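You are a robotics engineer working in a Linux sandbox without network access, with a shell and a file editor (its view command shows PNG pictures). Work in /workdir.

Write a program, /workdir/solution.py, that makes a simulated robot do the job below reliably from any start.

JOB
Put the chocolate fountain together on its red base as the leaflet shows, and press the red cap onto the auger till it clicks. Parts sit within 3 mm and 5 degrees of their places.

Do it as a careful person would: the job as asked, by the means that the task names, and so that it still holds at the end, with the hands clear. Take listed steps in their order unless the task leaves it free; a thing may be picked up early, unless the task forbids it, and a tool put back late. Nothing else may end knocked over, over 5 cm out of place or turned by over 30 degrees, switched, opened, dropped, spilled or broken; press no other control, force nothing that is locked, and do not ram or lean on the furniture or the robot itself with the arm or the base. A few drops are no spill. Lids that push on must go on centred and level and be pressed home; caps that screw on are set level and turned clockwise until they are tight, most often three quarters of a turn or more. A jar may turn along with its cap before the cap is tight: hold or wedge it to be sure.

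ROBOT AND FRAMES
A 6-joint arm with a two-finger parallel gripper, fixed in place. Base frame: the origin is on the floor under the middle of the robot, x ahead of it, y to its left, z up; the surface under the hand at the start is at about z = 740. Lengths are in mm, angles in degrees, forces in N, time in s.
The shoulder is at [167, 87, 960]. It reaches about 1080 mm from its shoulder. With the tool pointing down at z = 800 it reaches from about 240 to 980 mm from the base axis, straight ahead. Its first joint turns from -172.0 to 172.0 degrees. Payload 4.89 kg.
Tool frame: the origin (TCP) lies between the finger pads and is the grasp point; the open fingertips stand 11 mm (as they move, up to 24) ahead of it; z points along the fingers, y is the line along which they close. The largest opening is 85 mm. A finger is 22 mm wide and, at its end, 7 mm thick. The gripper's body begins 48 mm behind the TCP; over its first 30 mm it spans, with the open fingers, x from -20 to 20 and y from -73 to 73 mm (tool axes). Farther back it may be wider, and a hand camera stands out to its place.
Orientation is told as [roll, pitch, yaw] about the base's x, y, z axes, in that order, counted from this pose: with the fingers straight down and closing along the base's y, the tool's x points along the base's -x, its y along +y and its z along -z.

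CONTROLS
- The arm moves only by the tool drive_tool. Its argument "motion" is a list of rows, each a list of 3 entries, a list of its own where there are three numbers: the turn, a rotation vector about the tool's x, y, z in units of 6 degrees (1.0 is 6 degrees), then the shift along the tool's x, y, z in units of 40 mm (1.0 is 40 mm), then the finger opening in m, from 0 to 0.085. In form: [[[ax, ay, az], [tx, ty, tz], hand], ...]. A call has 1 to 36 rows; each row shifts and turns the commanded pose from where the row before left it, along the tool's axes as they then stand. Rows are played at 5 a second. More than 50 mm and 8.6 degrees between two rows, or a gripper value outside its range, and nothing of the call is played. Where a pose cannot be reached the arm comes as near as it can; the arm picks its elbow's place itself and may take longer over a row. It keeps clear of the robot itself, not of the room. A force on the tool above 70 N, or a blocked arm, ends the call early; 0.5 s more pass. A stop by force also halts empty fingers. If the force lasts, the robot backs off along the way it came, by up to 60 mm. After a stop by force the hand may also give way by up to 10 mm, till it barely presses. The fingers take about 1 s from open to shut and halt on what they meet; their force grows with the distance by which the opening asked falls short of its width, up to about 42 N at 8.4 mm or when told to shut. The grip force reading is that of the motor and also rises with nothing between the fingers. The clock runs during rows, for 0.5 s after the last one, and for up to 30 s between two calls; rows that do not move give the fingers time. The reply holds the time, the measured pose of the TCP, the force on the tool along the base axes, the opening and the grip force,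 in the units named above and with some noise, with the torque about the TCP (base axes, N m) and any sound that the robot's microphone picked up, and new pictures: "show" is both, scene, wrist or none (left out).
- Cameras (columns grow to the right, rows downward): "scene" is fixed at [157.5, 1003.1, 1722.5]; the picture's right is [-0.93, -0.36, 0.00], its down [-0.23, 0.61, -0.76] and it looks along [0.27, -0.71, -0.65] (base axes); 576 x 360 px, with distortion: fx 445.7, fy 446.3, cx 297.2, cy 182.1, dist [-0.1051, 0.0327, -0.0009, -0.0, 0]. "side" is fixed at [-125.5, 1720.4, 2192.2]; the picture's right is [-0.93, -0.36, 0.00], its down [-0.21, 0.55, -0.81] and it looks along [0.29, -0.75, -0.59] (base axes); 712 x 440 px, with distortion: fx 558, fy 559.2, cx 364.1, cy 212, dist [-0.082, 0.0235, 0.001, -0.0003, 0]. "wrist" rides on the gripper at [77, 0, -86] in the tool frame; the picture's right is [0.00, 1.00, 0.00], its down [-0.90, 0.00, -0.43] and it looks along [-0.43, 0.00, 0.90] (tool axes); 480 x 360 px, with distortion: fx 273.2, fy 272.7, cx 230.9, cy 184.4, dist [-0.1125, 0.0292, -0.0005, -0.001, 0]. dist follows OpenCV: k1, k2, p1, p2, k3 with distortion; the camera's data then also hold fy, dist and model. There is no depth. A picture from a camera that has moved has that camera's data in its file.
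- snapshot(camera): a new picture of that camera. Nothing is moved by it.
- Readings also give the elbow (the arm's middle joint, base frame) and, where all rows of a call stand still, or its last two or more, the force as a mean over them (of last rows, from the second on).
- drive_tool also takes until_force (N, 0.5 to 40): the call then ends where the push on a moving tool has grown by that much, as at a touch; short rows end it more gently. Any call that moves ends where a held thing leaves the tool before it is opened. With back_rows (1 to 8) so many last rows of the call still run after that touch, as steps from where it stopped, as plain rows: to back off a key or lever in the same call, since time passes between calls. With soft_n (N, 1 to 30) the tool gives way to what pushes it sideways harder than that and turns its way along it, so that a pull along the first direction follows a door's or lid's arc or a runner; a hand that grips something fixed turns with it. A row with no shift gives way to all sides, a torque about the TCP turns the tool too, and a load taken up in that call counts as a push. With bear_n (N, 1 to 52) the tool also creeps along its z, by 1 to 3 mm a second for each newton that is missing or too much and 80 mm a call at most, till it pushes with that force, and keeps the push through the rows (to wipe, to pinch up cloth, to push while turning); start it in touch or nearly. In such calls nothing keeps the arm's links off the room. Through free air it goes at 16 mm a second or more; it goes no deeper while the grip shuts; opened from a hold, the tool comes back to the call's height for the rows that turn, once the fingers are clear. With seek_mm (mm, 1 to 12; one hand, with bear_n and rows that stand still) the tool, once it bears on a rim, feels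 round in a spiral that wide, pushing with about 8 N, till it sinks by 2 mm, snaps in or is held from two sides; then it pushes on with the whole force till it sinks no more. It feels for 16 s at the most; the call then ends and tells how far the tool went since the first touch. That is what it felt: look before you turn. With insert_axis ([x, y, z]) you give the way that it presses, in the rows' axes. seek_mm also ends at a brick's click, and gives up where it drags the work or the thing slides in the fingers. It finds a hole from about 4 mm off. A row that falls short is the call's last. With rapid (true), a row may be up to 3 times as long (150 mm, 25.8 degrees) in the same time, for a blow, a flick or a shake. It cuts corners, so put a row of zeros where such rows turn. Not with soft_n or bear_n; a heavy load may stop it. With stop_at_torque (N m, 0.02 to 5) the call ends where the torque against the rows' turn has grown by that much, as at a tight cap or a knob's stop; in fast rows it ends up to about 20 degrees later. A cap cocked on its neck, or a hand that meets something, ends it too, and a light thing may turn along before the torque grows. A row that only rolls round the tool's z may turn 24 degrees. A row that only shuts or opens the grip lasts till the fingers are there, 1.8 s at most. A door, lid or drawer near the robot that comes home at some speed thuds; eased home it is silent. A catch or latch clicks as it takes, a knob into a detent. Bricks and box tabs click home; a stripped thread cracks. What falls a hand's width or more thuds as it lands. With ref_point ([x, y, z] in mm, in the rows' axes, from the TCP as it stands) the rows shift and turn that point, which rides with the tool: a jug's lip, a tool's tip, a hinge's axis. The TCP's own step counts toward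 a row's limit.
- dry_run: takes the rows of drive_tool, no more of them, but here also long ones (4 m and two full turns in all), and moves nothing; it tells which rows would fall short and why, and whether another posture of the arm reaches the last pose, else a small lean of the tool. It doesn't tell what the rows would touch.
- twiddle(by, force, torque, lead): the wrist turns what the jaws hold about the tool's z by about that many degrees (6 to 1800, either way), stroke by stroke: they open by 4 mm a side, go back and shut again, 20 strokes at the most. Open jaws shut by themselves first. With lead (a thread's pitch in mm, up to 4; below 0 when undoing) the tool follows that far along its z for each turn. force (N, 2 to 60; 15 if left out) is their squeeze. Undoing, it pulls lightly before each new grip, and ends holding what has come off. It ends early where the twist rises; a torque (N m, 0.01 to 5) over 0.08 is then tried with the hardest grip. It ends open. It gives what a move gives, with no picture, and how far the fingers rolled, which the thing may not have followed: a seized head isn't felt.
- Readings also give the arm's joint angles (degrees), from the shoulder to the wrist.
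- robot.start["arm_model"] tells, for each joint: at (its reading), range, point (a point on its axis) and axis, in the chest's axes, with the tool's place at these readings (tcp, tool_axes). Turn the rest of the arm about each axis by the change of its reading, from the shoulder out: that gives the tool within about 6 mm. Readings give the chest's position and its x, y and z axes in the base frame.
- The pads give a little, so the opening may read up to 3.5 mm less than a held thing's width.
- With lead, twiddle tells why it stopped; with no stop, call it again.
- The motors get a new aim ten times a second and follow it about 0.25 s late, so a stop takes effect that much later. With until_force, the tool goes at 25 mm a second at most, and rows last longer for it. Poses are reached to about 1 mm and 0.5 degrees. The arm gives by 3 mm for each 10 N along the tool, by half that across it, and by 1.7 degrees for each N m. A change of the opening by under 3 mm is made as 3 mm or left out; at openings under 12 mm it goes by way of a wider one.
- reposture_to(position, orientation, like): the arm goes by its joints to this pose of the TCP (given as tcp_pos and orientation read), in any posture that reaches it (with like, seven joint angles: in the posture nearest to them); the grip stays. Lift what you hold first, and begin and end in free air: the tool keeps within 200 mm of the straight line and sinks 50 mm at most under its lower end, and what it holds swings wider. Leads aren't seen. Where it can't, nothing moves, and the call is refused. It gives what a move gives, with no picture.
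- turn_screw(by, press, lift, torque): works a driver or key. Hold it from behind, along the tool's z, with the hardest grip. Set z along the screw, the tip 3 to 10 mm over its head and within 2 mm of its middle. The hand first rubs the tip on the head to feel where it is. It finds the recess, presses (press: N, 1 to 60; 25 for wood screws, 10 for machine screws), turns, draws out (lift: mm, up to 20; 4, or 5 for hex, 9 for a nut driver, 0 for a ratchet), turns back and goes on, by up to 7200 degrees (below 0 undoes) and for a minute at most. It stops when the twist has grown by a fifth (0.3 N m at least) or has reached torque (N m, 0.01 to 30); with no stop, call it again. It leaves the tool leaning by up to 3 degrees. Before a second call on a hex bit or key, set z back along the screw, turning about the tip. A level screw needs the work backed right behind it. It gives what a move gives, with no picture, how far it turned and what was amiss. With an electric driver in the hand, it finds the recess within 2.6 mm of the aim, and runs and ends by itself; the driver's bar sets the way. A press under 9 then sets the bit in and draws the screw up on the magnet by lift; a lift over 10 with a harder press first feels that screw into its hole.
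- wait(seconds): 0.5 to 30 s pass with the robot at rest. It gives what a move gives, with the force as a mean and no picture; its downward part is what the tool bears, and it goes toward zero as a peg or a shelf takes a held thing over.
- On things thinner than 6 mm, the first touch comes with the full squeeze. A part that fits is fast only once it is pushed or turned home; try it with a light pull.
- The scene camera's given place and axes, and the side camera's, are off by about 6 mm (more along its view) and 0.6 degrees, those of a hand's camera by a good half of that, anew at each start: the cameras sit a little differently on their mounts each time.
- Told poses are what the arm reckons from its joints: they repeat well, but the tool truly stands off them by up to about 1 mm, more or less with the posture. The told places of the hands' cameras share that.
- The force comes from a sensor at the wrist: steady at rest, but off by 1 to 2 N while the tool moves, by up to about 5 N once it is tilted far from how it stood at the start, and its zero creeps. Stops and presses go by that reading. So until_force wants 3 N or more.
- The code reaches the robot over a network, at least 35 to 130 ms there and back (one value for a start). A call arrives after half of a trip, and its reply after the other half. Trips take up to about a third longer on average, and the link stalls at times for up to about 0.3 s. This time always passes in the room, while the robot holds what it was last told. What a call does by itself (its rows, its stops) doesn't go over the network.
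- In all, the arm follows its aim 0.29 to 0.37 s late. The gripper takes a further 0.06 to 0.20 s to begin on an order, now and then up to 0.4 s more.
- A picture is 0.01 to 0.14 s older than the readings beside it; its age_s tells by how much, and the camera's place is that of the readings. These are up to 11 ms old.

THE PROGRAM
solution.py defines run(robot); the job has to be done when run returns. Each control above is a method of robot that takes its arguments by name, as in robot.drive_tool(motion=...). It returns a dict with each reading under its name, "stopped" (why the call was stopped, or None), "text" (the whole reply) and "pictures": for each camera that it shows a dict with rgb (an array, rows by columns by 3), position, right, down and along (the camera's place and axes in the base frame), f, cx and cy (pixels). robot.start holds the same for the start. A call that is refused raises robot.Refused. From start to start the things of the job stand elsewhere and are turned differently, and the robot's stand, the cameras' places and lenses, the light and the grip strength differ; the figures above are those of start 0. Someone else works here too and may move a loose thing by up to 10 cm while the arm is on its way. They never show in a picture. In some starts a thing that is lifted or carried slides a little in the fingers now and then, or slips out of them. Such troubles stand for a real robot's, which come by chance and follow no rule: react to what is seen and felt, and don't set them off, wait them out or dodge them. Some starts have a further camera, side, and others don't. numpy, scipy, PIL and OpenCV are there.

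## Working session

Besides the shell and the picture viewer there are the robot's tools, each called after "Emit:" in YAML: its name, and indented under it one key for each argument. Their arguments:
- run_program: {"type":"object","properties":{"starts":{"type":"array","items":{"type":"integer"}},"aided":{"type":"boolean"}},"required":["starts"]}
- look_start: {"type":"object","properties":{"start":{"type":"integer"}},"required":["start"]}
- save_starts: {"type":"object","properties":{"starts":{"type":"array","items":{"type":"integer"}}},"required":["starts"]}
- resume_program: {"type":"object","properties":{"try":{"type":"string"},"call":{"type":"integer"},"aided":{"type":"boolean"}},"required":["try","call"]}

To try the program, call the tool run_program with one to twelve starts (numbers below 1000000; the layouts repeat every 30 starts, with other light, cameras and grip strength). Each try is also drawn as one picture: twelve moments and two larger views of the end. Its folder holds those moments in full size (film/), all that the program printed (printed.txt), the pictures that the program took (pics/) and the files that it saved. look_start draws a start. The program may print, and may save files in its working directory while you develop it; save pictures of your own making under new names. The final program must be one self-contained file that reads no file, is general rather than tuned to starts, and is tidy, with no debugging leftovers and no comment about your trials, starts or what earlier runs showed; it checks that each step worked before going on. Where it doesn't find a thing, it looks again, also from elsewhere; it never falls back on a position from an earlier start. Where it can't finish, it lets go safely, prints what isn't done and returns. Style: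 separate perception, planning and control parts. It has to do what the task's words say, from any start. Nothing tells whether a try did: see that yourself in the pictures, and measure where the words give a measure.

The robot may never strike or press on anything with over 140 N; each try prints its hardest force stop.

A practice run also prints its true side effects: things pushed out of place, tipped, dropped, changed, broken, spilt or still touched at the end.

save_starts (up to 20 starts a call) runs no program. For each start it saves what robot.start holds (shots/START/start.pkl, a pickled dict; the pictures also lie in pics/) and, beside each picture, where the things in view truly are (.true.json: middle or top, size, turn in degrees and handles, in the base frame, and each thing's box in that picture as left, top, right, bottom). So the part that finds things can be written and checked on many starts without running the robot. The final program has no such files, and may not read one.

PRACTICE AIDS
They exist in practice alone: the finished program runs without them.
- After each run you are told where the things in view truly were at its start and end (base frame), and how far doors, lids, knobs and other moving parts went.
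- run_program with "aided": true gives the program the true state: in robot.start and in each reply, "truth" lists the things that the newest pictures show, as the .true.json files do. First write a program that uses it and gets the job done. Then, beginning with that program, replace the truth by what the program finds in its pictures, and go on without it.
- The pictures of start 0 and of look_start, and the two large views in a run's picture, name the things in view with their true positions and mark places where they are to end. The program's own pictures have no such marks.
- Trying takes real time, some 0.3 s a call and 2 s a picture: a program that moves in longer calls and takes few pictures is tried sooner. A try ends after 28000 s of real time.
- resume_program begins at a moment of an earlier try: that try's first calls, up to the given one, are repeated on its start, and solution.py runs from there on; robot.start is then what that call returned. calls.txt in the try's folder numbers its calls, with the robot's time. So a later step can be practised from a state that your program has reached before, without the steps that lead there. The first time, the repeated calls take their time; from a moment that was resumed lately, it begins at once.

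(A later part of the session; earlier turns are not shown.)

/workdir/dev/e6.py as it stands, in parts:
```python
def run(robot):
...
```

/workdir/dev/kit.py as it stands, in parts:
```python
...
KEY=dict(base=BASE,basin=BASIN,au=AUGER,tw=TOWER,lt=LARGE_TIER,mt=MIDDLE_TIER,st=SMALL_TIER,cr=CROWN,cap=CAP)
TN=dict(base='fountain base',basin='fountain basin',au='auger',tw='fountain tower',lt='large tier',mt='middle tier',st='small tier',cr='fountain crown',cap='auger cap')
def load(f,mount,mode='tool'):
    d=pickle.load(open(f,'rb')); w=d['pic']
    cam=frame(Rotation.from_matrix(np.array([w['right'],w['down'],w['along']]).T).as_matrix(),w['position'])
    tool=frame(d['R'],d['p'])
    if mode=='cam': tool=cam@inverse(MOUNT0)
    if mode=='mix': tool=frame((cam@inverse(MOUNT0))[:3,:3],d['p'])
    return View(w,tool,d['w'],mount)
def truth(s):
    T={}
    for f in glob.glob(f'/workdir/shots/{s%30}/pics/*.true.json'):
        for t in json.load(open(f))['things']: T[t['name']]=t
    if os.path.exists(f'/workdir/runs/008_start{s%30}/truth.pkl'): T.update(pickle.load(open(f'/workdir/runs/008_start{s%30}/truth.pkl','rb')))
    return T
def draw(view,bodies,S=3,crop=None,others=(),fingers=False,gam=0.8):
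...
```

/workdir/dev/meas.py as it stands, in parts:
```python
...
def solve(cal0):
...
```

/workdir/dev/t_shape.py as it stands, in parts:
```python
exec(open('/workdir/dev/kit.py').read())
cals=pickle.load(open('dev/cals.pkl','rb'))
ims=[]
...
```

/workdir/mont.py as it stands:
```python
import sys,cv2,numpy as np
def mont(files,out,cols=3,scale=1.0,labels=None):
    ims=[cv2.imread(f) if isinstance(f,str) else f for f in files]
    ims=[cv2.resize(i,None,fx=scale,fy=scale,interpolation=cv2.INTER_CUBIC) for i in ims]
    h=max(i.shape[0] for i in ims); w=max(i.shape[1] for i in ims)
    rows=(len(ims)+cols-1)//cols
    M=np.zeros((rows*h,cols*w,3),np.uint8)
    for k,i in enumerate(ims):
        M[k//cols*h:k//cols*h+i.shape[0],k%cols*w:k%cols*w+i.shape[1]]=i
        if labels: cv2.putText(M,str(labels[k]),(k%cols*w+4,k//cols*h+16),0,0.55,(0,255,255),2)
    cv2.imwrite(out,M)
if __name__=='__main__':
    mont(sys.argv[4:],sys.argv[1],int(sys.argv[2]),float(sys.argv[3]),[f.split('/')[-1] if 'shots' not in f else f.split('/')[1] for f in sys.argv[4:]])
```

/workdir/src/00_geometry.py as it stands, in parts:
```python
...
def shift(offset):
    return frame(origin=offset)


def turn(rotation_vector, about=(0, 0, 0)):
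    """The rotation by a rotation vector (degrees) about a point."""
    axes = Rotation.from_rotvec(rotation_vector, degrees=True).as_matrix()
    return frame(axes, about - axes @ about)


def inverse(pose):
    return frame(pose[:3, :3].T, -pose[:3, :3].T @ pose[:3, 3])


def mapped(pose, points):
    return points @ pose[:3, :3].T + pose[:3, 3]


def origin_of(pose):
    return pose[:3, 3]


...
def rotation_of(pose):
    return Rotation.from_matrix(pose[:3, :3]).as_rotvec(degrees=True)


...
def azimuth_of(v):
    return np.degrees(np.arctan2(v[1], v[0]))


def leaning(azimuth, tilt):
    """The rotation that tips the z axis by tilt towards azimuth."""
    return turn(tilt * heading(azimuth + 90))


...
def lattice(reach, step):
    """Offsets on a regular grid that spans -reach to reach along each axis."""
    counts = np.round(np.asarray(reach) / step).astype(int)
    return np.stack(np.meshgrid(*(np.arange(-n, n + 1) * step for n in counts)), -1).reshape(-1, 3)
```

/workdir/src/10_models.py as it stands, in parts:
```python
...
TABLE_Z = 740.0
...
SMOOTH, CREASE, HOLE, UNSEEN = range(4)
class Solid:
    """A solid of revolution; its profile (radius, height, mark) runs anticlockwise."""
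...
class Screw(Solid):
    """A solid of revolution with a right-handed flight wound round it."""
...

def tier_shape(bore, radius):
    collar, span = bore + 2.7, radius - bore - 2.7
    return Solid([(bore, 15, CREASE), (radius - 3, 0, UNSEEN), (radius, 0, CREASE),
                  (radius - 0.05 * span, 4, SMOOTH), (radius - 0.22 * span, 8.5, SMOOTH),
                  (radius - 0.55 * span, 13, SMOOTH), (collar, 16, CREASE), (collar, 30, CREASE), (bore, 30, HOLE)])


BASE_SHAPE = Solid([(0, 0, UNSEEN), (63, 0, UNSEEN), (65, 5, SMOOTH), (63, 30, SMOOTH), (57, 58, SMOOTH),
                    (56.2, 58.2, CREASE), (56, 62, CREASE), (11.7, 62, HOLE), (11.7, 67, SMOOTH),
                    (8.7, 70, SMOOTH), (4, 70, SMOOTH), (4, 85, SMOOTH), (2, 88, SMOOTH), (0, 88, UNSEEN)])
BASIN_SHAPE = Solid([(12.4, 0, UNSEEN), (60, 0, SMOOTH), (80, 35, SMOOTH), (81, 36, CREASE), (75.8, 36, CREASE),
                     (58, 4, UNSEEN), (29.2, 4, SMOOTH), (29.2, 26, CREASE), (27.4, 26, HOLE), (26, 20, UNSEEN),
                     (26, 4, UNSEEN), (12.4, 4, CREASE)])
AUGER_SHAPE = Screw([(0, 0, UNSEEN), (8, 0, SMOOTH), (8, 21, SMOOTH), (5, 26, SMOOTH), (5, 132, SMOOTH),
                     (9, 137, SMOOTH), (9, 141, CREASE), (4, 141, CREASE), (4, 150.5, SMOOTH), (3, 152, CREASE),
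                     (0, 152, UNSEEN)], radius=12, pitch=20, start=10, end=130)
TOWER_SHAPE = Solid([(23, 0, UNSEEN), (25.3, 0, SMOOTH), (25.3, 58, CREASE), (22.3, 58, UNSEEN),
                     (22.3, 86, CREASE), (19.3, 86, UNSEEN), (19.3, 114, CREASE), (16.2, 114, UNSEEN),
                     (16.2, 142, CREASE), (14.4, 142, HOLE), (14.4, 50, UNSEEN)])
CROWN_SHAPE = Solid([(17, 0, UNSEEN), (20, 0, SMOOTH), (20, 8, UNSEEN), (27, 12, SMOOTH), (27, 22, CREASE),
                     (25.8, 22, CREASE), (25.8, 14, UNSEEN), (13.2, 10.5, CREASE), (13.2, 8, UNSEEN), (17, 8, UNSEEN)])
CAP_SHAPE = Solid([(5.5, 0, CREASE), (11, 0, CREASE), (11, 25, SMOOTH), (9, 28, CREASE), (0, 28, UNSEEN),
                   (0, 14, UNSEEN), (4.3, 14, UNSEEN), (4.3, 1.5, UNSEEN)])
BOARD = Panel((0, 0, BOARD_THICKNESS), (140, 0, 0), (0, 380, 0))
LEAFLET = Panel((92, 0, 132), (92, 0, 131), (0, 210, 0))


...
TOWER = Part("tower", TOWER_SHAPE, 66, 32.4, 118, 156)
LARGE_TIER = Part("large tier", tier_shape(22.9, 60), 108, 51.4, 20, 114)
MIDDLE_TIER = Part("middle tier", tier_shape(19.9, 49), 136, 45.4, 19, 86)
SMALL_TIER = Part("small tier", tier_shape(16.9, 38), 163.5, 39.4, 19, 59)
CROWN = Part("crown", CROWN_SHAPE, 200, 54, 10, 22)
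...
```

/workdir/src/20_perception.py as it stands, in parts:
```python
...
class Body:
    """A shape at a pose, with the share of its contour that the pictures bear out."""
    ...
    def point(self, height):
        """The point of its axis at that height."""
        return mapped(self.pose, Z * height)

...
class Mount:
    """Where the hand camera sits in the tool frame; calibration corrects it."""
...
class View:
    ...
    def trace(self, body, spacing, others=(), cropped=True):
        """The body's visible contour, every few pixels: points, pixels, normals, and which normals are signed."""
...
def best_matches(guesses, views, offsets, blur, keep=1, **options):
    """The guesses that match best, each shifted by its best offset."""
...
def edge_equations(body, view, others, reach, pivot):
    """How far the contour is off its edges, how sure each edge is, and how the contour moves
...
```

View /workdir/v/a.png

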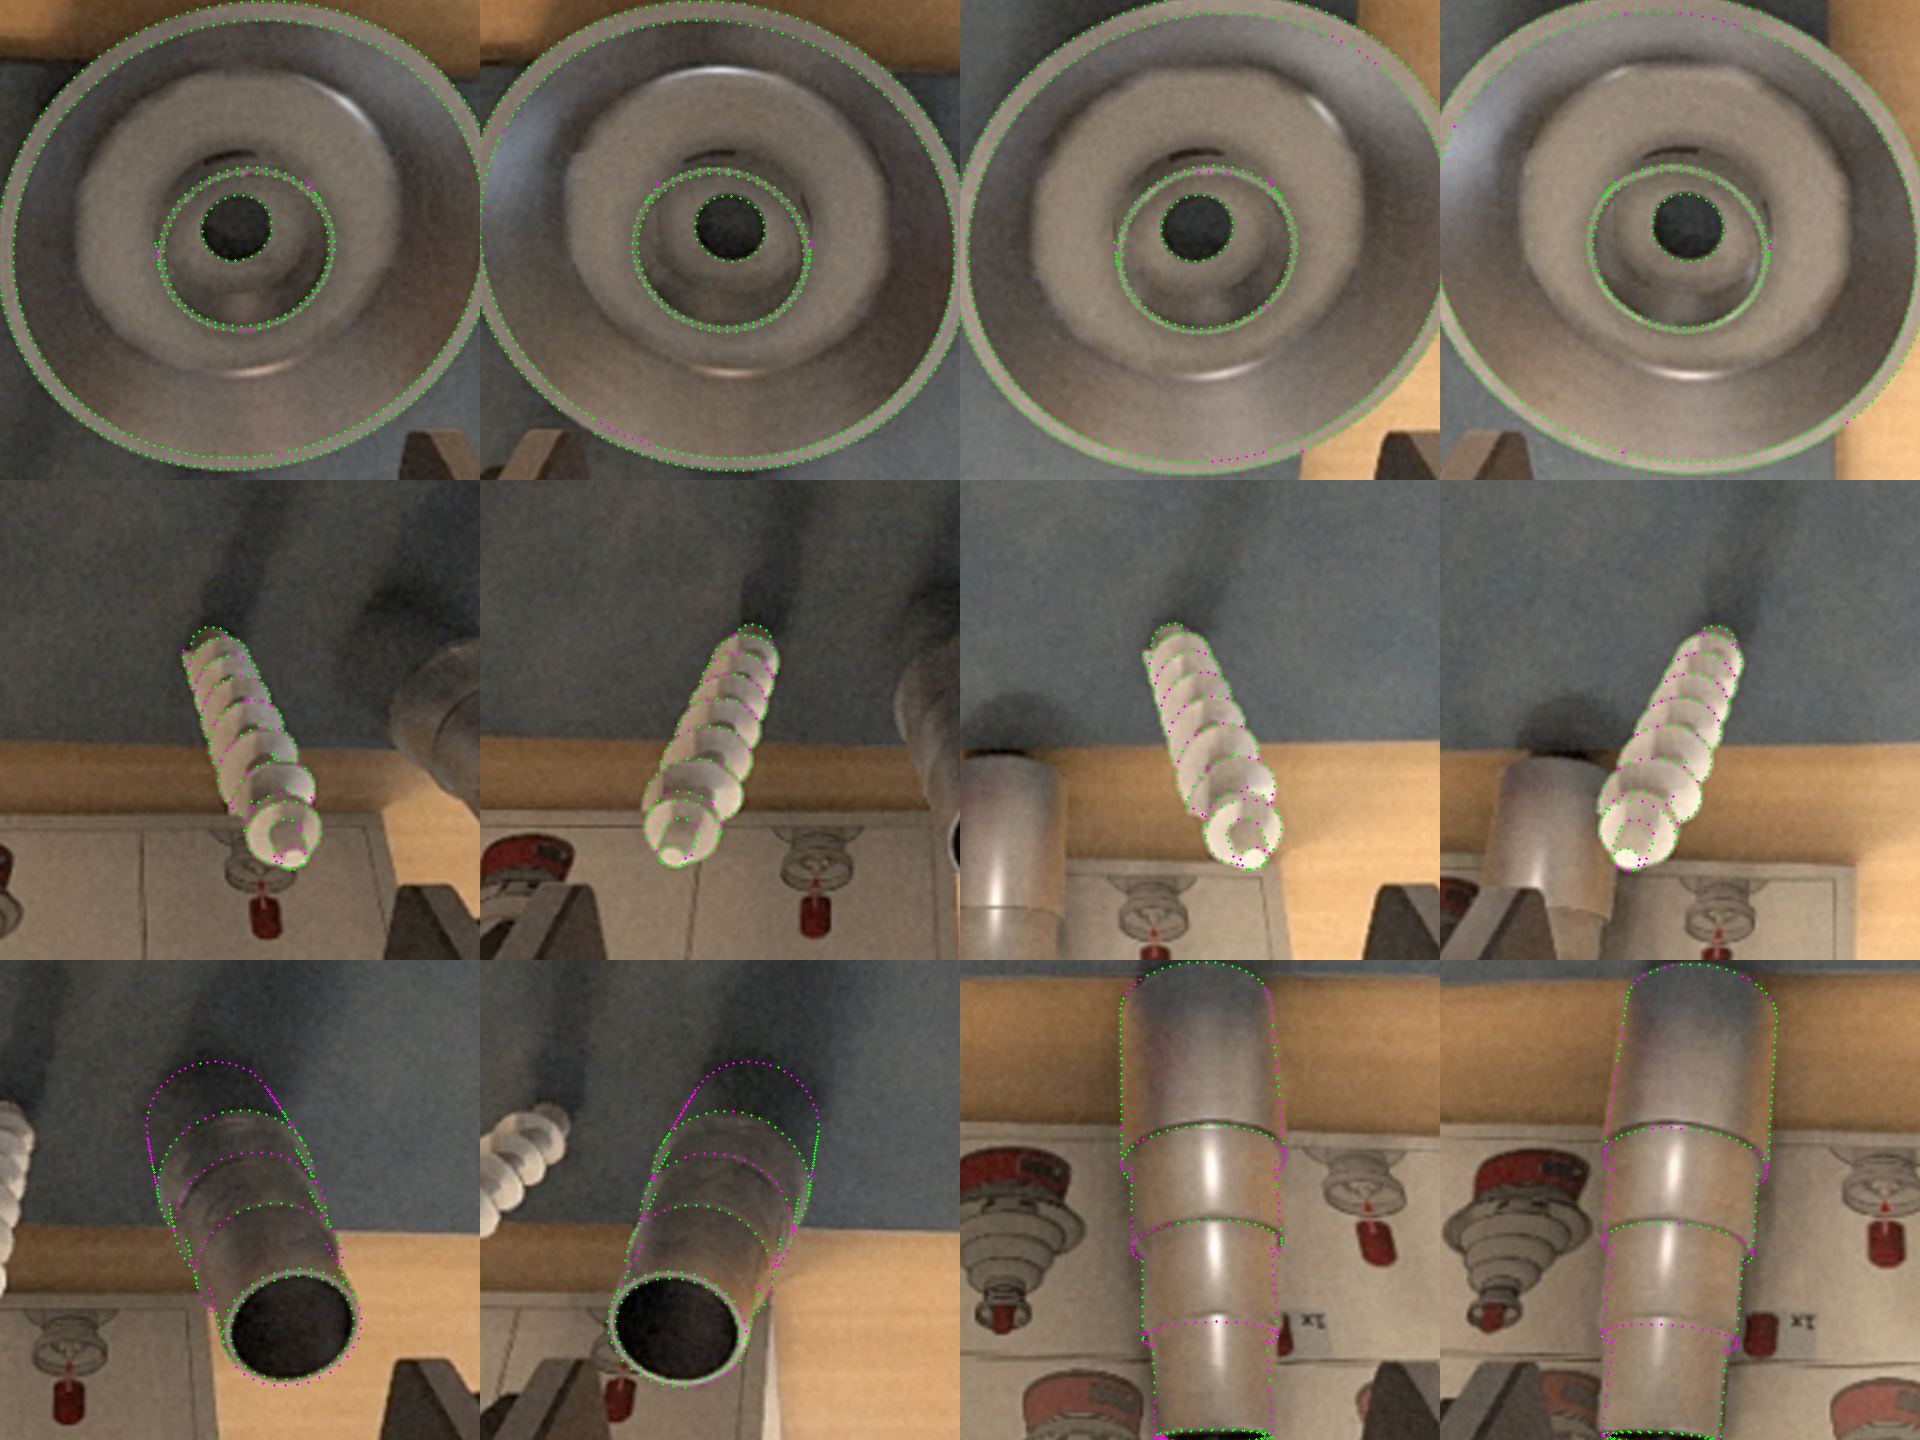

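```bash
cd /workdir && cat > dev/t_bundle.py <<'E'
exec(open('/workdir/dev/kit.py').read())
cals=pickle.load(open('dev/cals.pkl','rb'))
SS=(7,2,3,4,10,14,23,28); keys=list(KEY)
prof={k:np.c_[KEY[k].shape.r,KEY[k].shape.z,KEY[k].shape.mark] for k in keys}; prof0={k:p.copy() for k,p in prof.items()}
def mk(k): return Screw(prof[k],12,20,10,130) if k=='au' else Solid(prof[k])
M={s:Mount(cals[s,'tool'][0].copy()) for s in SS}; V={};B={};T={}
for s in SS:
  for key in keys:
    t=T[s,key]=truth(s)[TN[key]]; sh=KEY[key].shape
    V[s,key]=[load(f,M[s]) for f in sorted(glob.glob(f'runs/008_start{s}/{"cal" if key=="base" else key}[0-9].pkl'))]
    G=[Body(sh,shift(t['centre'])@leaning(a,t['tilt'])@turn(Z*r)@shift(-sh.middle)) for a in (range(0,360,15) if t['tilt'] else [0]) for r in (range(0,360,20) if key=='au' else [0])]
    B[s,key]=max((fit([b],V[s,key])[0] for b in best_matches(G,V[s,key],lattice((2,2,2),1),2.0,keep=3)),key=lambda b:b.support)
idx={};n=0
for s in SS:
  idx[s]=np.arange(n,n+6);n+=6
  for k in keys: idx[s,k]=np.arange(n,n+6);n+=6
for k in keys: idx[k]=np.arange(n,n+2*len(prof[k]));n+=2*len(prof[k])
for it,reach in enumerate((3,3,2.5,2,2,1.5,1.5,1.5,1.5,1.5)):
  H=np.eye(n)*1e-2;g=np.zeros(n);sup={k:[] for k in keys};cs={k:np.zeros((2,len(prof[k]))) for k in keys}
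  for (s,k),b in B.items():
    sh=b.shape;I=np.r_[idx[s,k],idx[s],idx[k]]
    for v in V[s,k]:
      P=v.trace(b,2.5)[0]
      if not len(P): continue
      m,c,r=edge_equations(b,v,[],reach,b.middle)
      L=mapped(inverse(b.pose),P);rr=np.hypot(L[:,0],L[:,1]);rl=r[:,:3]@b.pose[:3,:3]
      gr=(rl[:,:2]*L[:,:2]).sum(1)/rr;gz=rl[:,2]
      dr,dz=rr[:,None]-sh.r,L[:,2:]-sh.z;run=np.clip(dr*sh.tr+dz*sh.tz,0,sh.length);D=np.hypot(dr-run*sh.tr,dz-run*sh.tz);j=D.argmin(1);A=np.arange(len(P));f=run[A,j]/sh.length[j];on=D[A,j]<0.01
      W=np.zeros((len(P),len(sh.r)));W[A,j]=(1-f)*on;W[A,(j+1)%len(sh.r)]+=f*on
      J=np.c_[r,W*gr[:,None],W*gz[:,None]];w=c/(1+(m/(0.4*reach))**2)**2
      H[np.ix_(I,I)]+=J.T@(w[:,None]*J);g[I]+=J.T@(w*m);q=c*np.exp(-(m/.7)**2);sup[k].append(q.mean());cs[k]+=[(W>.99).T@q,(W>.99).sum(0)]
    t=T[s,k]
    if t['tilt']==0 or k=='cap':
      i=idx[s,k];w=np.array([4,4,30.]);H[i[:3],i[:3]]+=w;g[i[:3]]+=w*(t['centre']-b.middle)
  for k in keys:
    i=idx[k];w=np.r_[np.ones(len(prof[k])),np.where((prof0[k][:,1]==0)|(prof0[k][:,1]==prof0[k][:,1].max()),1e4,1)]*4;H[i,i]+=w;g[i]+=w*(prof0[k]-prof[k])[:,:2].T.ravel()
  x=np.linalg.solve(H,g)
  for k in keys: prof[k][:,:2]+=x[idx[k]].reshape(2,-1).T;prof[k][prof0[k][:,0]==0,0]=0
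  for s in SS: M[s].pose=M[s].pose@shift(x[idx[s]][:3])@turn(x[idx[s]][3:])
  for (s,k),b in B.items(): B[s,k]=Body(mk(k),shift(x[idx[s,k]][:3])@turn(x[idx[s,k]][3:],b.middle)@b.pose)
  print(it,{k:round(np.mean(sup[k]),2) for k in keys}.values()) if it in(0,9) else 0
for k in keys:
  print(k,'  '.join('(%.1f,%.1f|%.2f,%.2f %s%.2f)'%(*a[:2],*b[:2],'SCHU'[int(a[2])],q/max(c,1)) for a,b,q,c in zip(prof0[k],prof[k],*cs[k]) if c>20))
for s in SS: print(s,origin_of(M[s].pose)-origin_of(cals[s,'tool'][0]))
pickle.dump({s:M[s].pose for s in SS},open('dev/mounts.pkl','wb'))
mont([draw(V[s,k][0],[B[s,k]],4,60) for s in (7,4,3) for k in ('lt','mt','st','cr')],'v/a.png',4)
E
python dev/t_bundle.py
```

```text
0 dict_values([np.float64(0.69), np.float64(0.8), np.float64(0.61), np.float64(0.4), np.float64(0.48), np.float64(0.42), np.float64(0.48), np.float64(0.55), np.float64(0.61)])
9 dict_values([np.float64(0.73), np.float64(0.86), np.float64(0.65), np.float64(0.46), np.float64(0.55), np.float64(0.5), np.float64(0.58), np.float64(0.58), np.float64(0.62)])
base (65.0,5.0|64.23,7.24 S0.56)  (63.0,30.0|62.42,28.37 S0.49)  (56.2,58.2|55.48,58.22 C0.63)  (56.0,62.0|56.00,61.31 C0.83)  (11.7,62.0|11.70,62.02 H0.91)  (11.7,67.0|11.78,66.55 S0.86)  (4.0,85.0|3.96,84.49 S0.64)  (2.0,88.0|1.99,88.00 S0.27)
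basin (81.0,36.0|81.01,36.00 C0.91)  (75.8,36.0|75.68,36.00 C0.83)  (29.2,26.0|29.38,26.63 C0.80)  (27.4,26.0|27.28,26.25 H0.89)  (12.4,4.0|12.29,3.11 C0.94)
au (8.0,0.0|7.62,0.00 S0.67)  (9.0,137.0|8.89,136.87 S0.47)  (9.0,141.0|9.08,140.92 C0.85)  (4.0,141.0|3.84,140.73 C0.55)  (4.0,150.5|3.91,150.20 S0.70)  (3.0,152.0|2.64,152.00 C0.74)
tw (25.3,0.0|25.09,0.00 S0.29)  (25.3,58.0|25.55,58.27 C0.46)  (22.3,86.0|21.66,86.27 C0.48)  (19.3,114.0|19.21,114.31 C0.25)  (16.2,142.0|15.90,142.00 C0.57)  (14.4,142.0|14.17,142.00 H0.79)
lt (22.9,15.0|23.13,15.39 C0.60)  (60.0,0.0|59.82,0.00 C0.45)  (58.3,4.0|58.52,5.15 S0.54)  (25.6,16.0|26.05,16.42 C0.38)  (25.6,30.0|25.97,30.00 C0.45)  (22.9,30.0|22.81,30.00 H0.91)
mt (19.9,15.0|20.13,15.17 C0.65)  (49.0,0.0|48.99,0.00 C0.32)  (47.7,4.0|47.79,4.78 S0.32)  (22.6,16.0|23.02,16.33 C0.40)  (22.6,30.0|22.10,30.00 C0.54)  (19.9,30.0|19.74,30.00 H0.90)
st (16.9,15.0|17.16,15.24 C0.69)  (38.0,0.0|37.92,-0.00 C0.43)  (37.1,4.0|37.50,4.53 S0.49)  (34.0,8.5|35.16,9.23 S0.58)  (19.6,16.0|20.02,16.47 C0.48)  (19.6,30.0|19.10,30.00 C0.55)  (16.9,30.0|16.79,30.00 H0.87)
cr (27.0,12.0|25.50,12.32 S0.05)  (27.0,22.0|26.92,22.00 C0.56)  (25.8,22.0|25.93,22.00 C0.54)  (13.2,10.5|12.98,10.38 C0.91)
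cap (5.5,0.0|5.55,0.00 C0.14)  (11.0,0.0|11.05,-0.00 C0.70)  (11.0,25.0|11.04,24.83 S0.56)  (9.0,28.0|8.44,28.00 C0.51)
7 [ 0.64 -0.51  1.22]
2 [ 0.89 -0.09  0.71]
3 [-0.92  0.43  1.34]
4 [-0.07 -0.84  1.41]
10 [0.63 0.21 1.05]
14 [ 0.09 -0.42  1.56]
23 [ 0.36 -0.1   0.86]
28 [-0.98  0.15  0.23]
```

View /workdir/v/a.png

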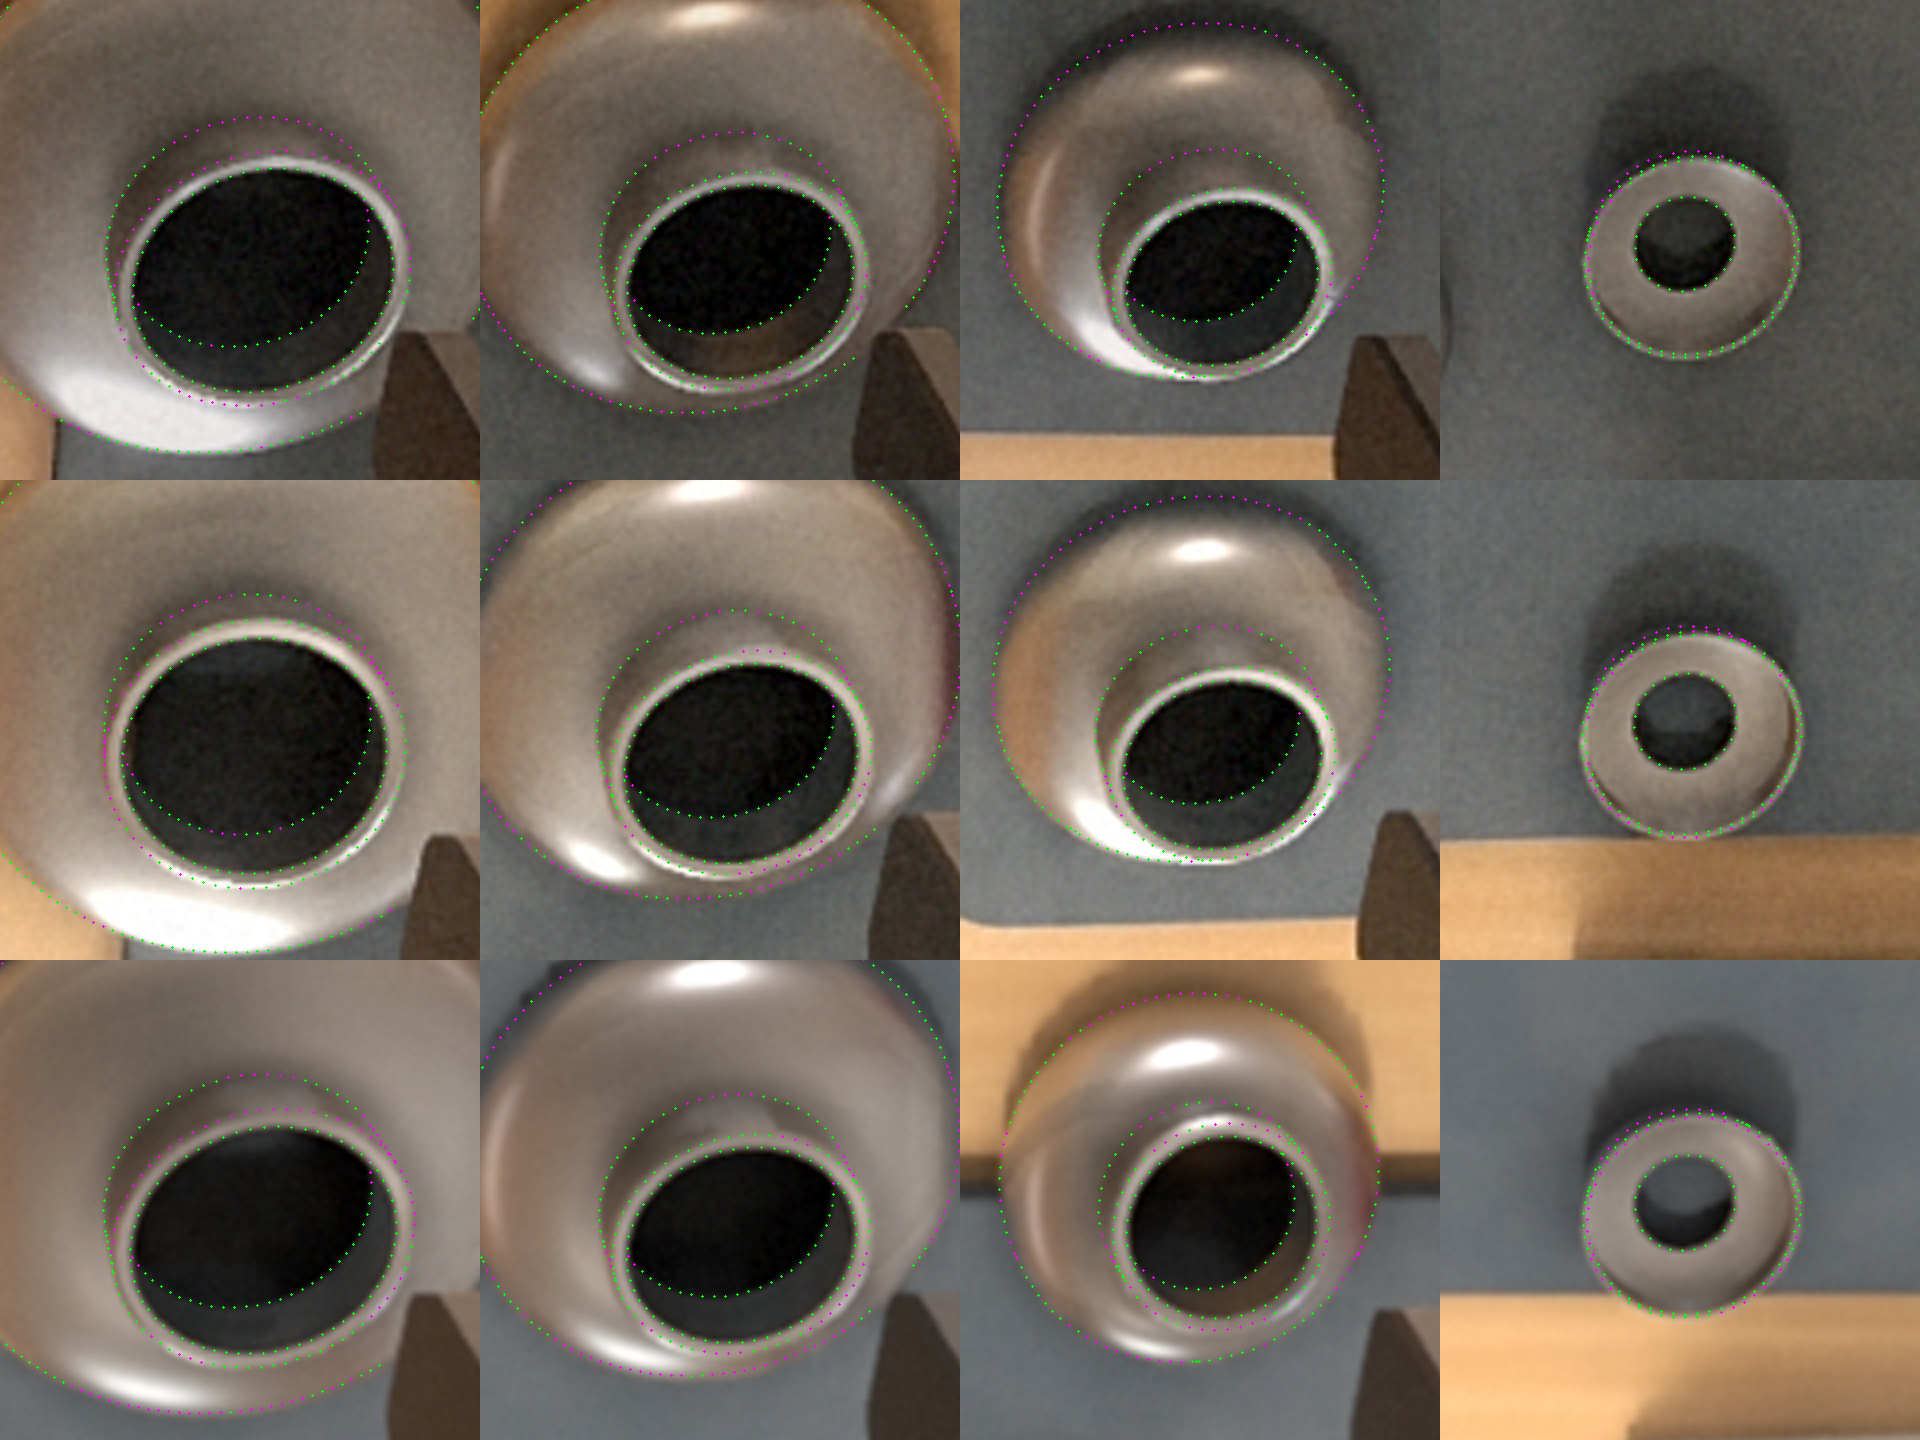

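```bash
cd /workdir && python - <<'E'
import re
s=open('src/10_models.py').read()
a=s.index('def tier_shape'); b=s.index('BOARD = Panel')
s=s[:a]+'''def tier_shape(bore, radius):
    collar, span = bore + 3, radius - bore - 3
    return Solid([(bore + 0.1, 15.3, CREASE), (radius - 3, 0, UNSEEN), (radius, 0, CREASE),
                  (radius - 0.04 * span, 4.8, SMOOTH), (radius - 0.17 * span, 9.2, SMOOTH),
                  (radius - 0.55 * span, 13.5, SMOOTH), (collar, 16.4, CREASE), (collar, 29, SMOOTH),
                  (collar - 0.9, 30, CREASE), (bore - 0.2, 30, HOLE)])


BASE_SHAPE = Solid([(0, 0, UNSEEN), (63, 0, UNSEEN), (64.3, 7, SMOOTH), (62.4, 28.5, SMOOTH), (57, 58, SMOOTH),
                    (55.8, 58.2, CREASE), (56, 61.3, CREASE), (11.7, 62, HOLE), (11.8, 66.5, SMOOTH),
                    (8.7, 70, SMOOTH), (4, 70, SMOOTH), (4, 84.5, SMOOTH), (2, 88, SMOOTH), (0, 88, UNSEEN)])
BASIN_SHAPE = Solid([(12.3, 0, UNSEEN), (60, 0, SMOOTH), (80, 35, SMOOTH), (81, 36, CREASE), (75.7, 36, CREASE),
                     (58, 3.2, UNSEEN), (29.3, 3.2, SMOOTH), (29.3, 26.4, CREASE), (27.3, 26.4, HOLE),
                     (26, 20, UNSEEN), (26, 3.2, UNSEEN), (12.3, 3.2, CREASE)])
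AUGER_SHAPE = Screw([(0, 0, UNSEEN), (7.7, 0, SMOOTH), (8, 21, SMOOTH), (5, 26, SMOOTH), (5, 132, SMOOTH),
                     (9, 137, SMOOTH), (9, 141, CREASE), (3.9, 141, CREASE), (3.9, 150.2, SMOOTH),
                     (2.6, 152, CREASE), (0, 152, UNSEEN)], radius=12, pitch=20, start=10, end=130)
TOWER_SHAPE = Solid([(23, 0, UNSEEN), (25.4, 0, SMOOTH), (25.4, 58, CREASE), (22.4, 58, UNSEEN),
                     (22.4, 85, SMOOTH), (21.6, 86, CREASE), (19.4, 86, UNSEEN), (19.4, 113, SMOOTH),
                     (18.6, 114, CREASE), (16.4, 114, UNSEEN), (16.4, 141, SMOOTH), (15.8, 142, CREASE),
                     (14.2, 142, HOLE), (14.2, 50, UNSEEN)])
CROWN_SHAPE = Solid([(17, 0, UNSEEN), (20, 0, SMOOTH), (20, 8, UNSEEN), (26, 16, SMOOTH), (27, 22, CREASE),
                     (25.9, 22, CREASE), (24, 16, UNSEEN), (13, 10.4, CREASE), (13, 8, UNSEEN), (17, 8, UNSEEN)])
CAP_SHAPE = Solid([(5.5, 0, CREASE), (11, 0, CREASE), (11, 24.8, SMOOTH), (8.4, 28, CREASE), (0, 28, UNSEEN),
                   (0, 14, UNSEEN), (4.3, 14, UNSEEN), (4.3, 1.5, UNSEEN)])
'''+s[b:]
s=s.replace('tier_shape(22.9','tier_shape(23').replace('tier_shape(19.9','tier_shape(20').replace('tier_shape(16.9','tier_shape(17')
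open('src/10_models.py','w').write(s)
E
sed -i '$d' dev/t_bundle.py; cat >> dev/t_bundle.py <<'E'
ims=[draw(V[s,'tw'][0],[B[s,'tw']],3,80) for s in (4,10,23,3)]+[draw(V[s,'tw'][0],[],3)[:480,480:960] for s in (4,10,23,3)]
mont(ims,'v/a.png',4)
for s in (4,10,23): print(B[s,'tw'].middle-T[s,'tw']['centre'],B[s,'tw'].axis,B[s,'tw'].point(0))
E
python dev/t_bundle.py
```

```text
0 dict_values([np.float64(0.72), np.float64(0.82), np.float64(0.63), np.float64(0.44), np.float64(0.52), np.float64(0.48), np.float64(0.56), np.float64(0.59), np.float64(0.62)])
9 dict_values([np.float64(0.75), np.float64(0.86), np.float64(0.65), np.float64(0.47), np.float64(0.55), np.float64(0.51), np.float64(0.59), np.float64(0.65), np.float64(0.62)])
base (64.3,7.0|64.16,12.12 S0.69)  (62.4,28.5|61.84,28.27 S0.50)  (55.8,58.2|55.45,58.02 C0.62)  (56.0,61.3|56.02,60.98 C0.84)  (11.7,62.0|11.73,61.89 H0.90)  (11.8,66.5|11.79,66.24 S0.87)  (4.0,84.5|3.98,84.06 S0.67)  (2.0,88.0|1.90,88.00 S0.27)
basin (81.0,36.0|80.99,36.00 C0.91)  (75.7,36.0|75.66,36.00 C0.82)  (29.3,26.4|29.36,26.64 C0.80)  (27.3,26.4|27.27,26.26 H0.89)  (12.3,3.2|12.28,2.97 C0.94)
au (7.7,0.0|7.61,-0.00 S0.68)  (9.0,137.0|8.91,136.84 S0.47)  (9.0,141.0|9.08,140.85 C0.85)  (3.9,141.0|3.83,140.67 C0.55)  (3.9,150.2|3.92,150.09 S0.63)  (2.6,152.0|2.63,152.00 C0.73)
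tw (25.4,0.0|25.08,0.00 S0.28)  (25.4,58.0|25.55,57.79 C0.49)  (22.4,85.0|22.26,84.73 S0.40)  (21.6,86.0|21.48,85.72 C0.51)  (19.4,113.0|19.36,112.65 S0.41)  (18.6,114.0|18.74,113.61 C0.29)  (16.4,141.0|16.20,140.97 S0.61)  (15.8,142.0|15.87,142.00 C0.54)  (14.2,142.0|14.15,142.00 H0.80)
lt (23.1,15.3|23.09,15.39 C0.61)  (60.0,0.0|59.82,0.00 C0.44)  (58.6,4.8|58.43,5.29 S0.54)  (26.0,16.4|26.09,16.66 C0.39)  (26.0,29.0|26.08,29.36 S0.41)  (25.1,30.0|25.04,30.00 C0.49)  (22.8,30.0|22.76,30.00 H0.92)
mt (20.1,15.3|20.12,15.42 C0.68)  (49.0,0.0|48.96,0.00 C0.32)  (48.0,4.8|47.92,4.95 S0.29)  (44.6,9.2|44.74,9.55 S0.45)  (23.0,16.4|23.06,16.56 C0.41)  (23.0,29.0|22.29,30.61 S0.54)  (22.1,30.0|22.09,30.00 C0.53)  (19.8,30.0|19.79,30.00 H0.91)
st (17.1,15.3|17.15,15.42 C0.70)  (38.0,0.0|37.89,-0.00 C0.43)  (37.3,4.8|37.39,5.08 S0.50)  (34.9,9.2|35.26,9.37 S0.59)  (20.0,16.4|20.06,16.62 C0.49)  (20.0,29.0|19.68,28.69 S0.53)  (19.1,30.0|19.07,30.00 C0.55)  (16.8,30.0|16.81,30.00 H0.87)
cr (26.0,16.0|25.32,16.22 S0.84)  (27.0,22.0|27.23,22.00 C0.65)  (25.9,22.0|25.65,22.00 C0.49)  (13.0,10.4|13.02,9.92 C0.93)
cap (5.5,0.0|5.54,0.00 C0.13)  (11.0,0.0|11.03,-0.00 C0.70)  (11.0,24.8|11.05,24.66 S0.63)  (8.4,28.0|8.23,28.00 C0.50)
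7 [ 0.09 -0.6   1.09]
2 [ 0.45 -0.21  0.66]
3 [-2.03  0.44  0.99]
4 [-0.66 -0.84  1.27]
10 [0.1  0.33 0.96]
14 [-0.96 -0.45  1.17]
23 [ 0.06 -0.17  0.87]
28 [-1.46  0.13  0.23]
[ 0.3   0.18 -0.2 ] [ 0.66 -0.02  0.75] [799.63 227.46 754.31]
[ 0.78 -0.19  0.25] [0.67 0.01 0.74] [739.86  85.08 754.86]
[ 2.5  -0.07 -1.99] [ 0.68 -0.01  0.73] [750.94  77.44 754.22]
```

View /workdir/v/a.png

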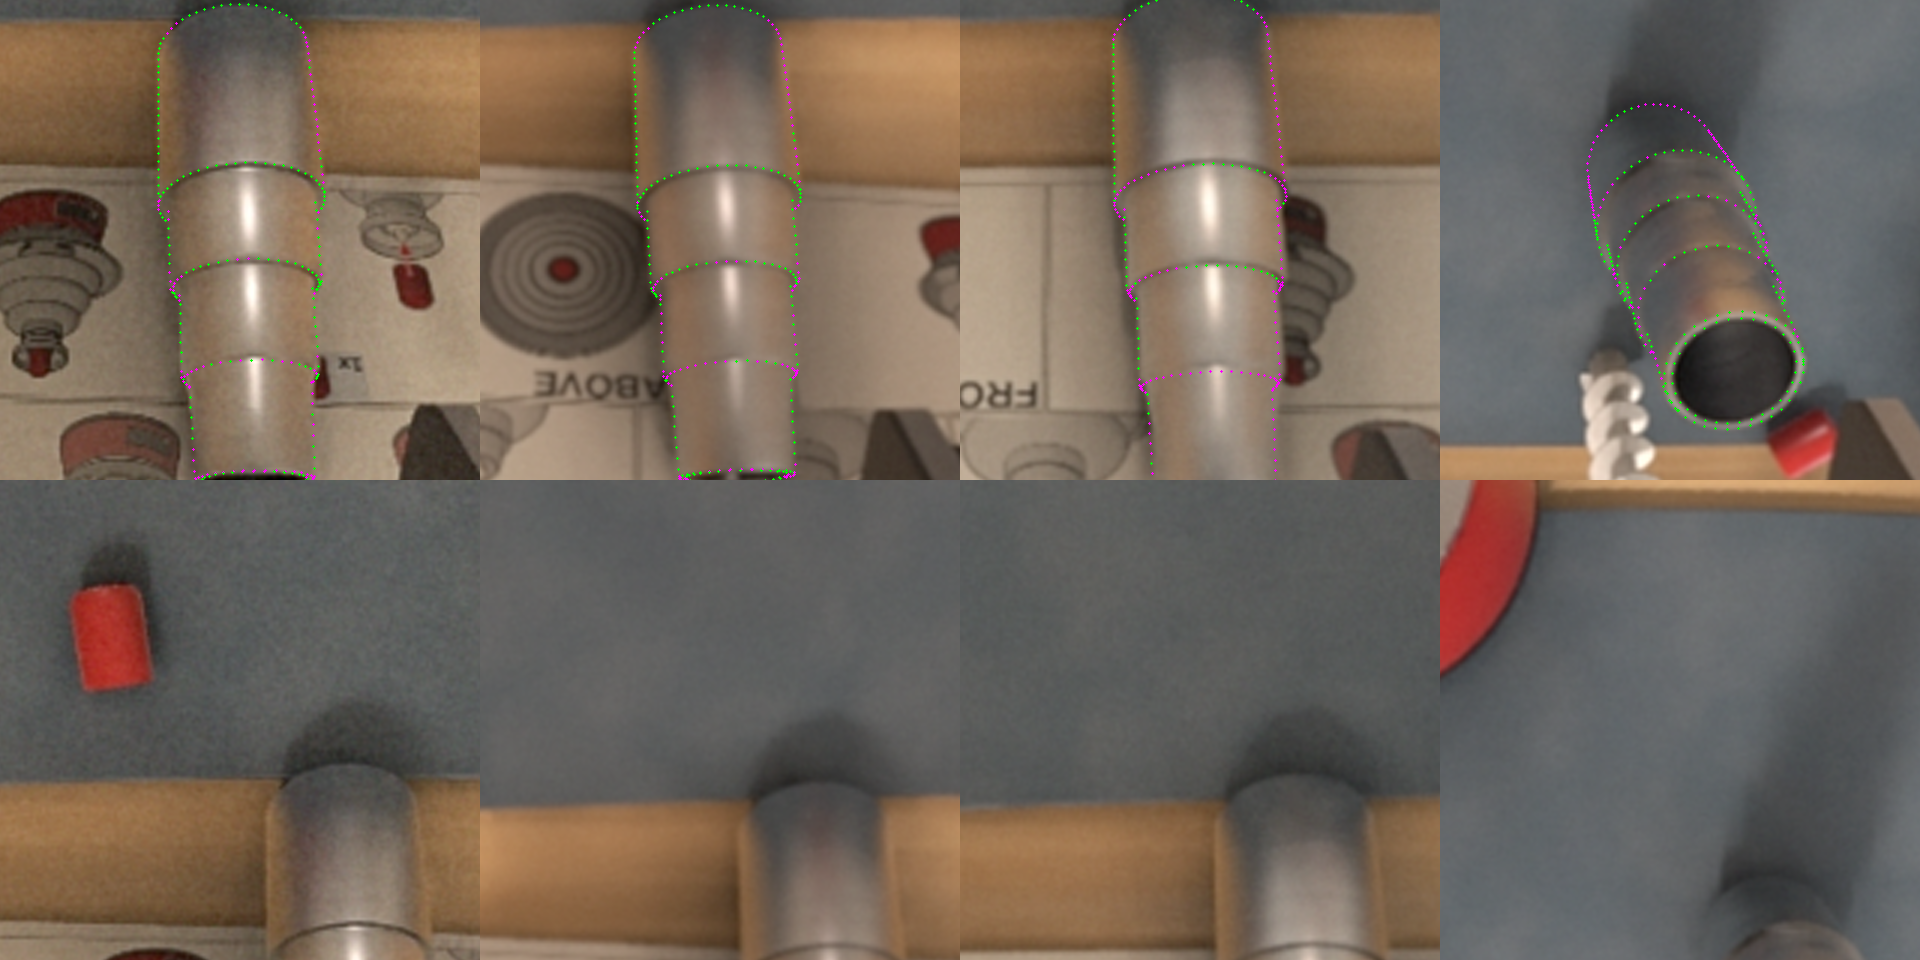

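```bash
cd /workdir && python - <<'E'
s=open('src/10_models.py').read()
s=s.replace('(64.3, 7, SMOOTH), (62.4, 28.5, SMOOTH)','(64.3, 11, SMOOTH), (62, 28.3, SMOOTH)').replace('(55.8, 58.2, CREASE), (56, 61.3, CREASE)','(55.6, 58.1, CREASE), (56, 61, CREASE)').replace('(11.8, 66.5','(11.8, 66.3').replace('(4, 84.5','(4, 84.2')
s=s.replace('(26, 16, SMOOTH), (27, 22, CREASE)','(25.4, 16.2, SMOOTH), (27.1, 22, CREASE)').replace('(25.9, 22, CREASE), (24, 16, UNSEEN), (13, 10.4, CREASE)','(25.7, 22, CREASE), (23.5, 16, UNSEEN), (13, 10, CREASE)')
s=s.replace('3.2, ','3, ')
open('src/10_models.py','w').write(s)
E
cat > /tmp/a.py <<'E'
exec(open('/workdir/dev/kit.py').read())
D=[]
for s in range(30):
    T=truth(s)
    if 'fountain leaflet' in T and 'dark draining board' in T:
        b,l=T['dark draining board'],T['fountain leaflet']; D.append([*(np.array(l['centre'])-b['centre']),b['yaw'],l['yaw'],*b['centre'][:2]])
D=np.array(D); print(len(D),D.min(0),D.max(0))
M=pickle.load(open('dev/mounts.pkl','rb')); ims=[]
for s in M:
    T=truth(s); m=Mount(M[s]); V=[load(f,m) for f in sorted(glob.glob(f'runs/008_start{s}/ov?.pkl'))]
    t0=time.time()
    G=[Body(BOARD,turn(Z*a,(700,100,0))@shift((700,100,TABLE_Z))) for a in range(-15,16,3)]
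    b=best_matches(G,V,lattice((200,250,0),10),4.0,spacing=16)
    b=fit(b,V,reaches=(8,6,4,3,2),give=(20,20,.01,.01,.01,5))[0]; t1=time.time()-t0
    t=T['dark draining board']; print(s,'board %.2f'%b.support,b.middle-t['centre'],azimuth_of(b.pose[:3,0])-90-t['yaw'],'%.1fs'%t1)
    t=T['fountain leaflet']
    V+=[load(f,m) for f in glob.glob(f'runs/008_start{s}/*.pkl') if f[-7:-5] in('tw','au','ap','cr','al')]
    l=Body(LEAFLET,shift((*t['centre'][:2],TABLE_Z))@turn(Z*(t['yaw']+90))@shift(-96*X))
    l2=fit([l],V,reaches=(10,8,6,4,3,2,2),give=(20,5))[0]; d=inverse(l.pose)@l2.pose
    print('   leaflet %.2f'%l2.support,origin_of(d),rotation_of(d))
    if s in (4,2): ims+=[draw(v,[l2,b],2) for v in (V[1],V[-1])]
mont(ims,'v/a.png',2)
E
python /tmp/a.py
```

```text
9 [274. -28. 119. -93. -93. 591.   0.] [299. 130. 119. -88. -88. 765. 166.]
7 board 0.43 [ 0.86 -2.07 -5.  ] 0.18949580579804604 0.6s
   leaflet 0.62 [ 0.77 -1.54  2.5 ] [ 0.41 -4.41  0.04]
2 board 0.37 [ 0.84 -2.07 -5.  ] 0.04032154301421542 0.5s
   leaflet 0.54 [-0.5  -0.79  2.2 ] [ 0.16 -3.67  0.18]
3 board 0.27 [-1.57  2.08 -5.  ] -0.14537934939454544 0.5s
   leaflet 0.57 [0.82 0.43 0.38] [-0.64 -5.85 -0.62]
4 board 0.36 [ 0.78  2.81 -5.  ] 0.3494182241852286 0.5s
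   leaflet 0.56 [-0.09 -0.51  2.21] [ 0.24 -5.31 -0.25]
10 board 0.27 [-0.98  0.49 -5.  ] 0.5446386539853165 0.5s
   leaflet 0.52 [ 0.34 -1.16  2.15] [ 0.04 -5.27  0.34]
14 board 0.32 [-0.89  2.21 -5.  ] -0.8036195359741498 0.5s
   leaflet 0.63 [-0.31 -0.66  1.45] [ 0.15 -5.4  -0.06]
23 board 0.32 [-1.81  2.88 -5.  ] -0.4130579730284296 0.5s
   leaflet 0.48 [-0.24  1.61  1.97] [ 0.3  -5.83 -0.39]
28 board 0.29 [-3.18 -3.21 -5.  ] 0.8772428191590507 0.5s
   leaflet 0.47 [ 0.69 -1.2   0.77] [ 0.28 -4.48  0.27]
```

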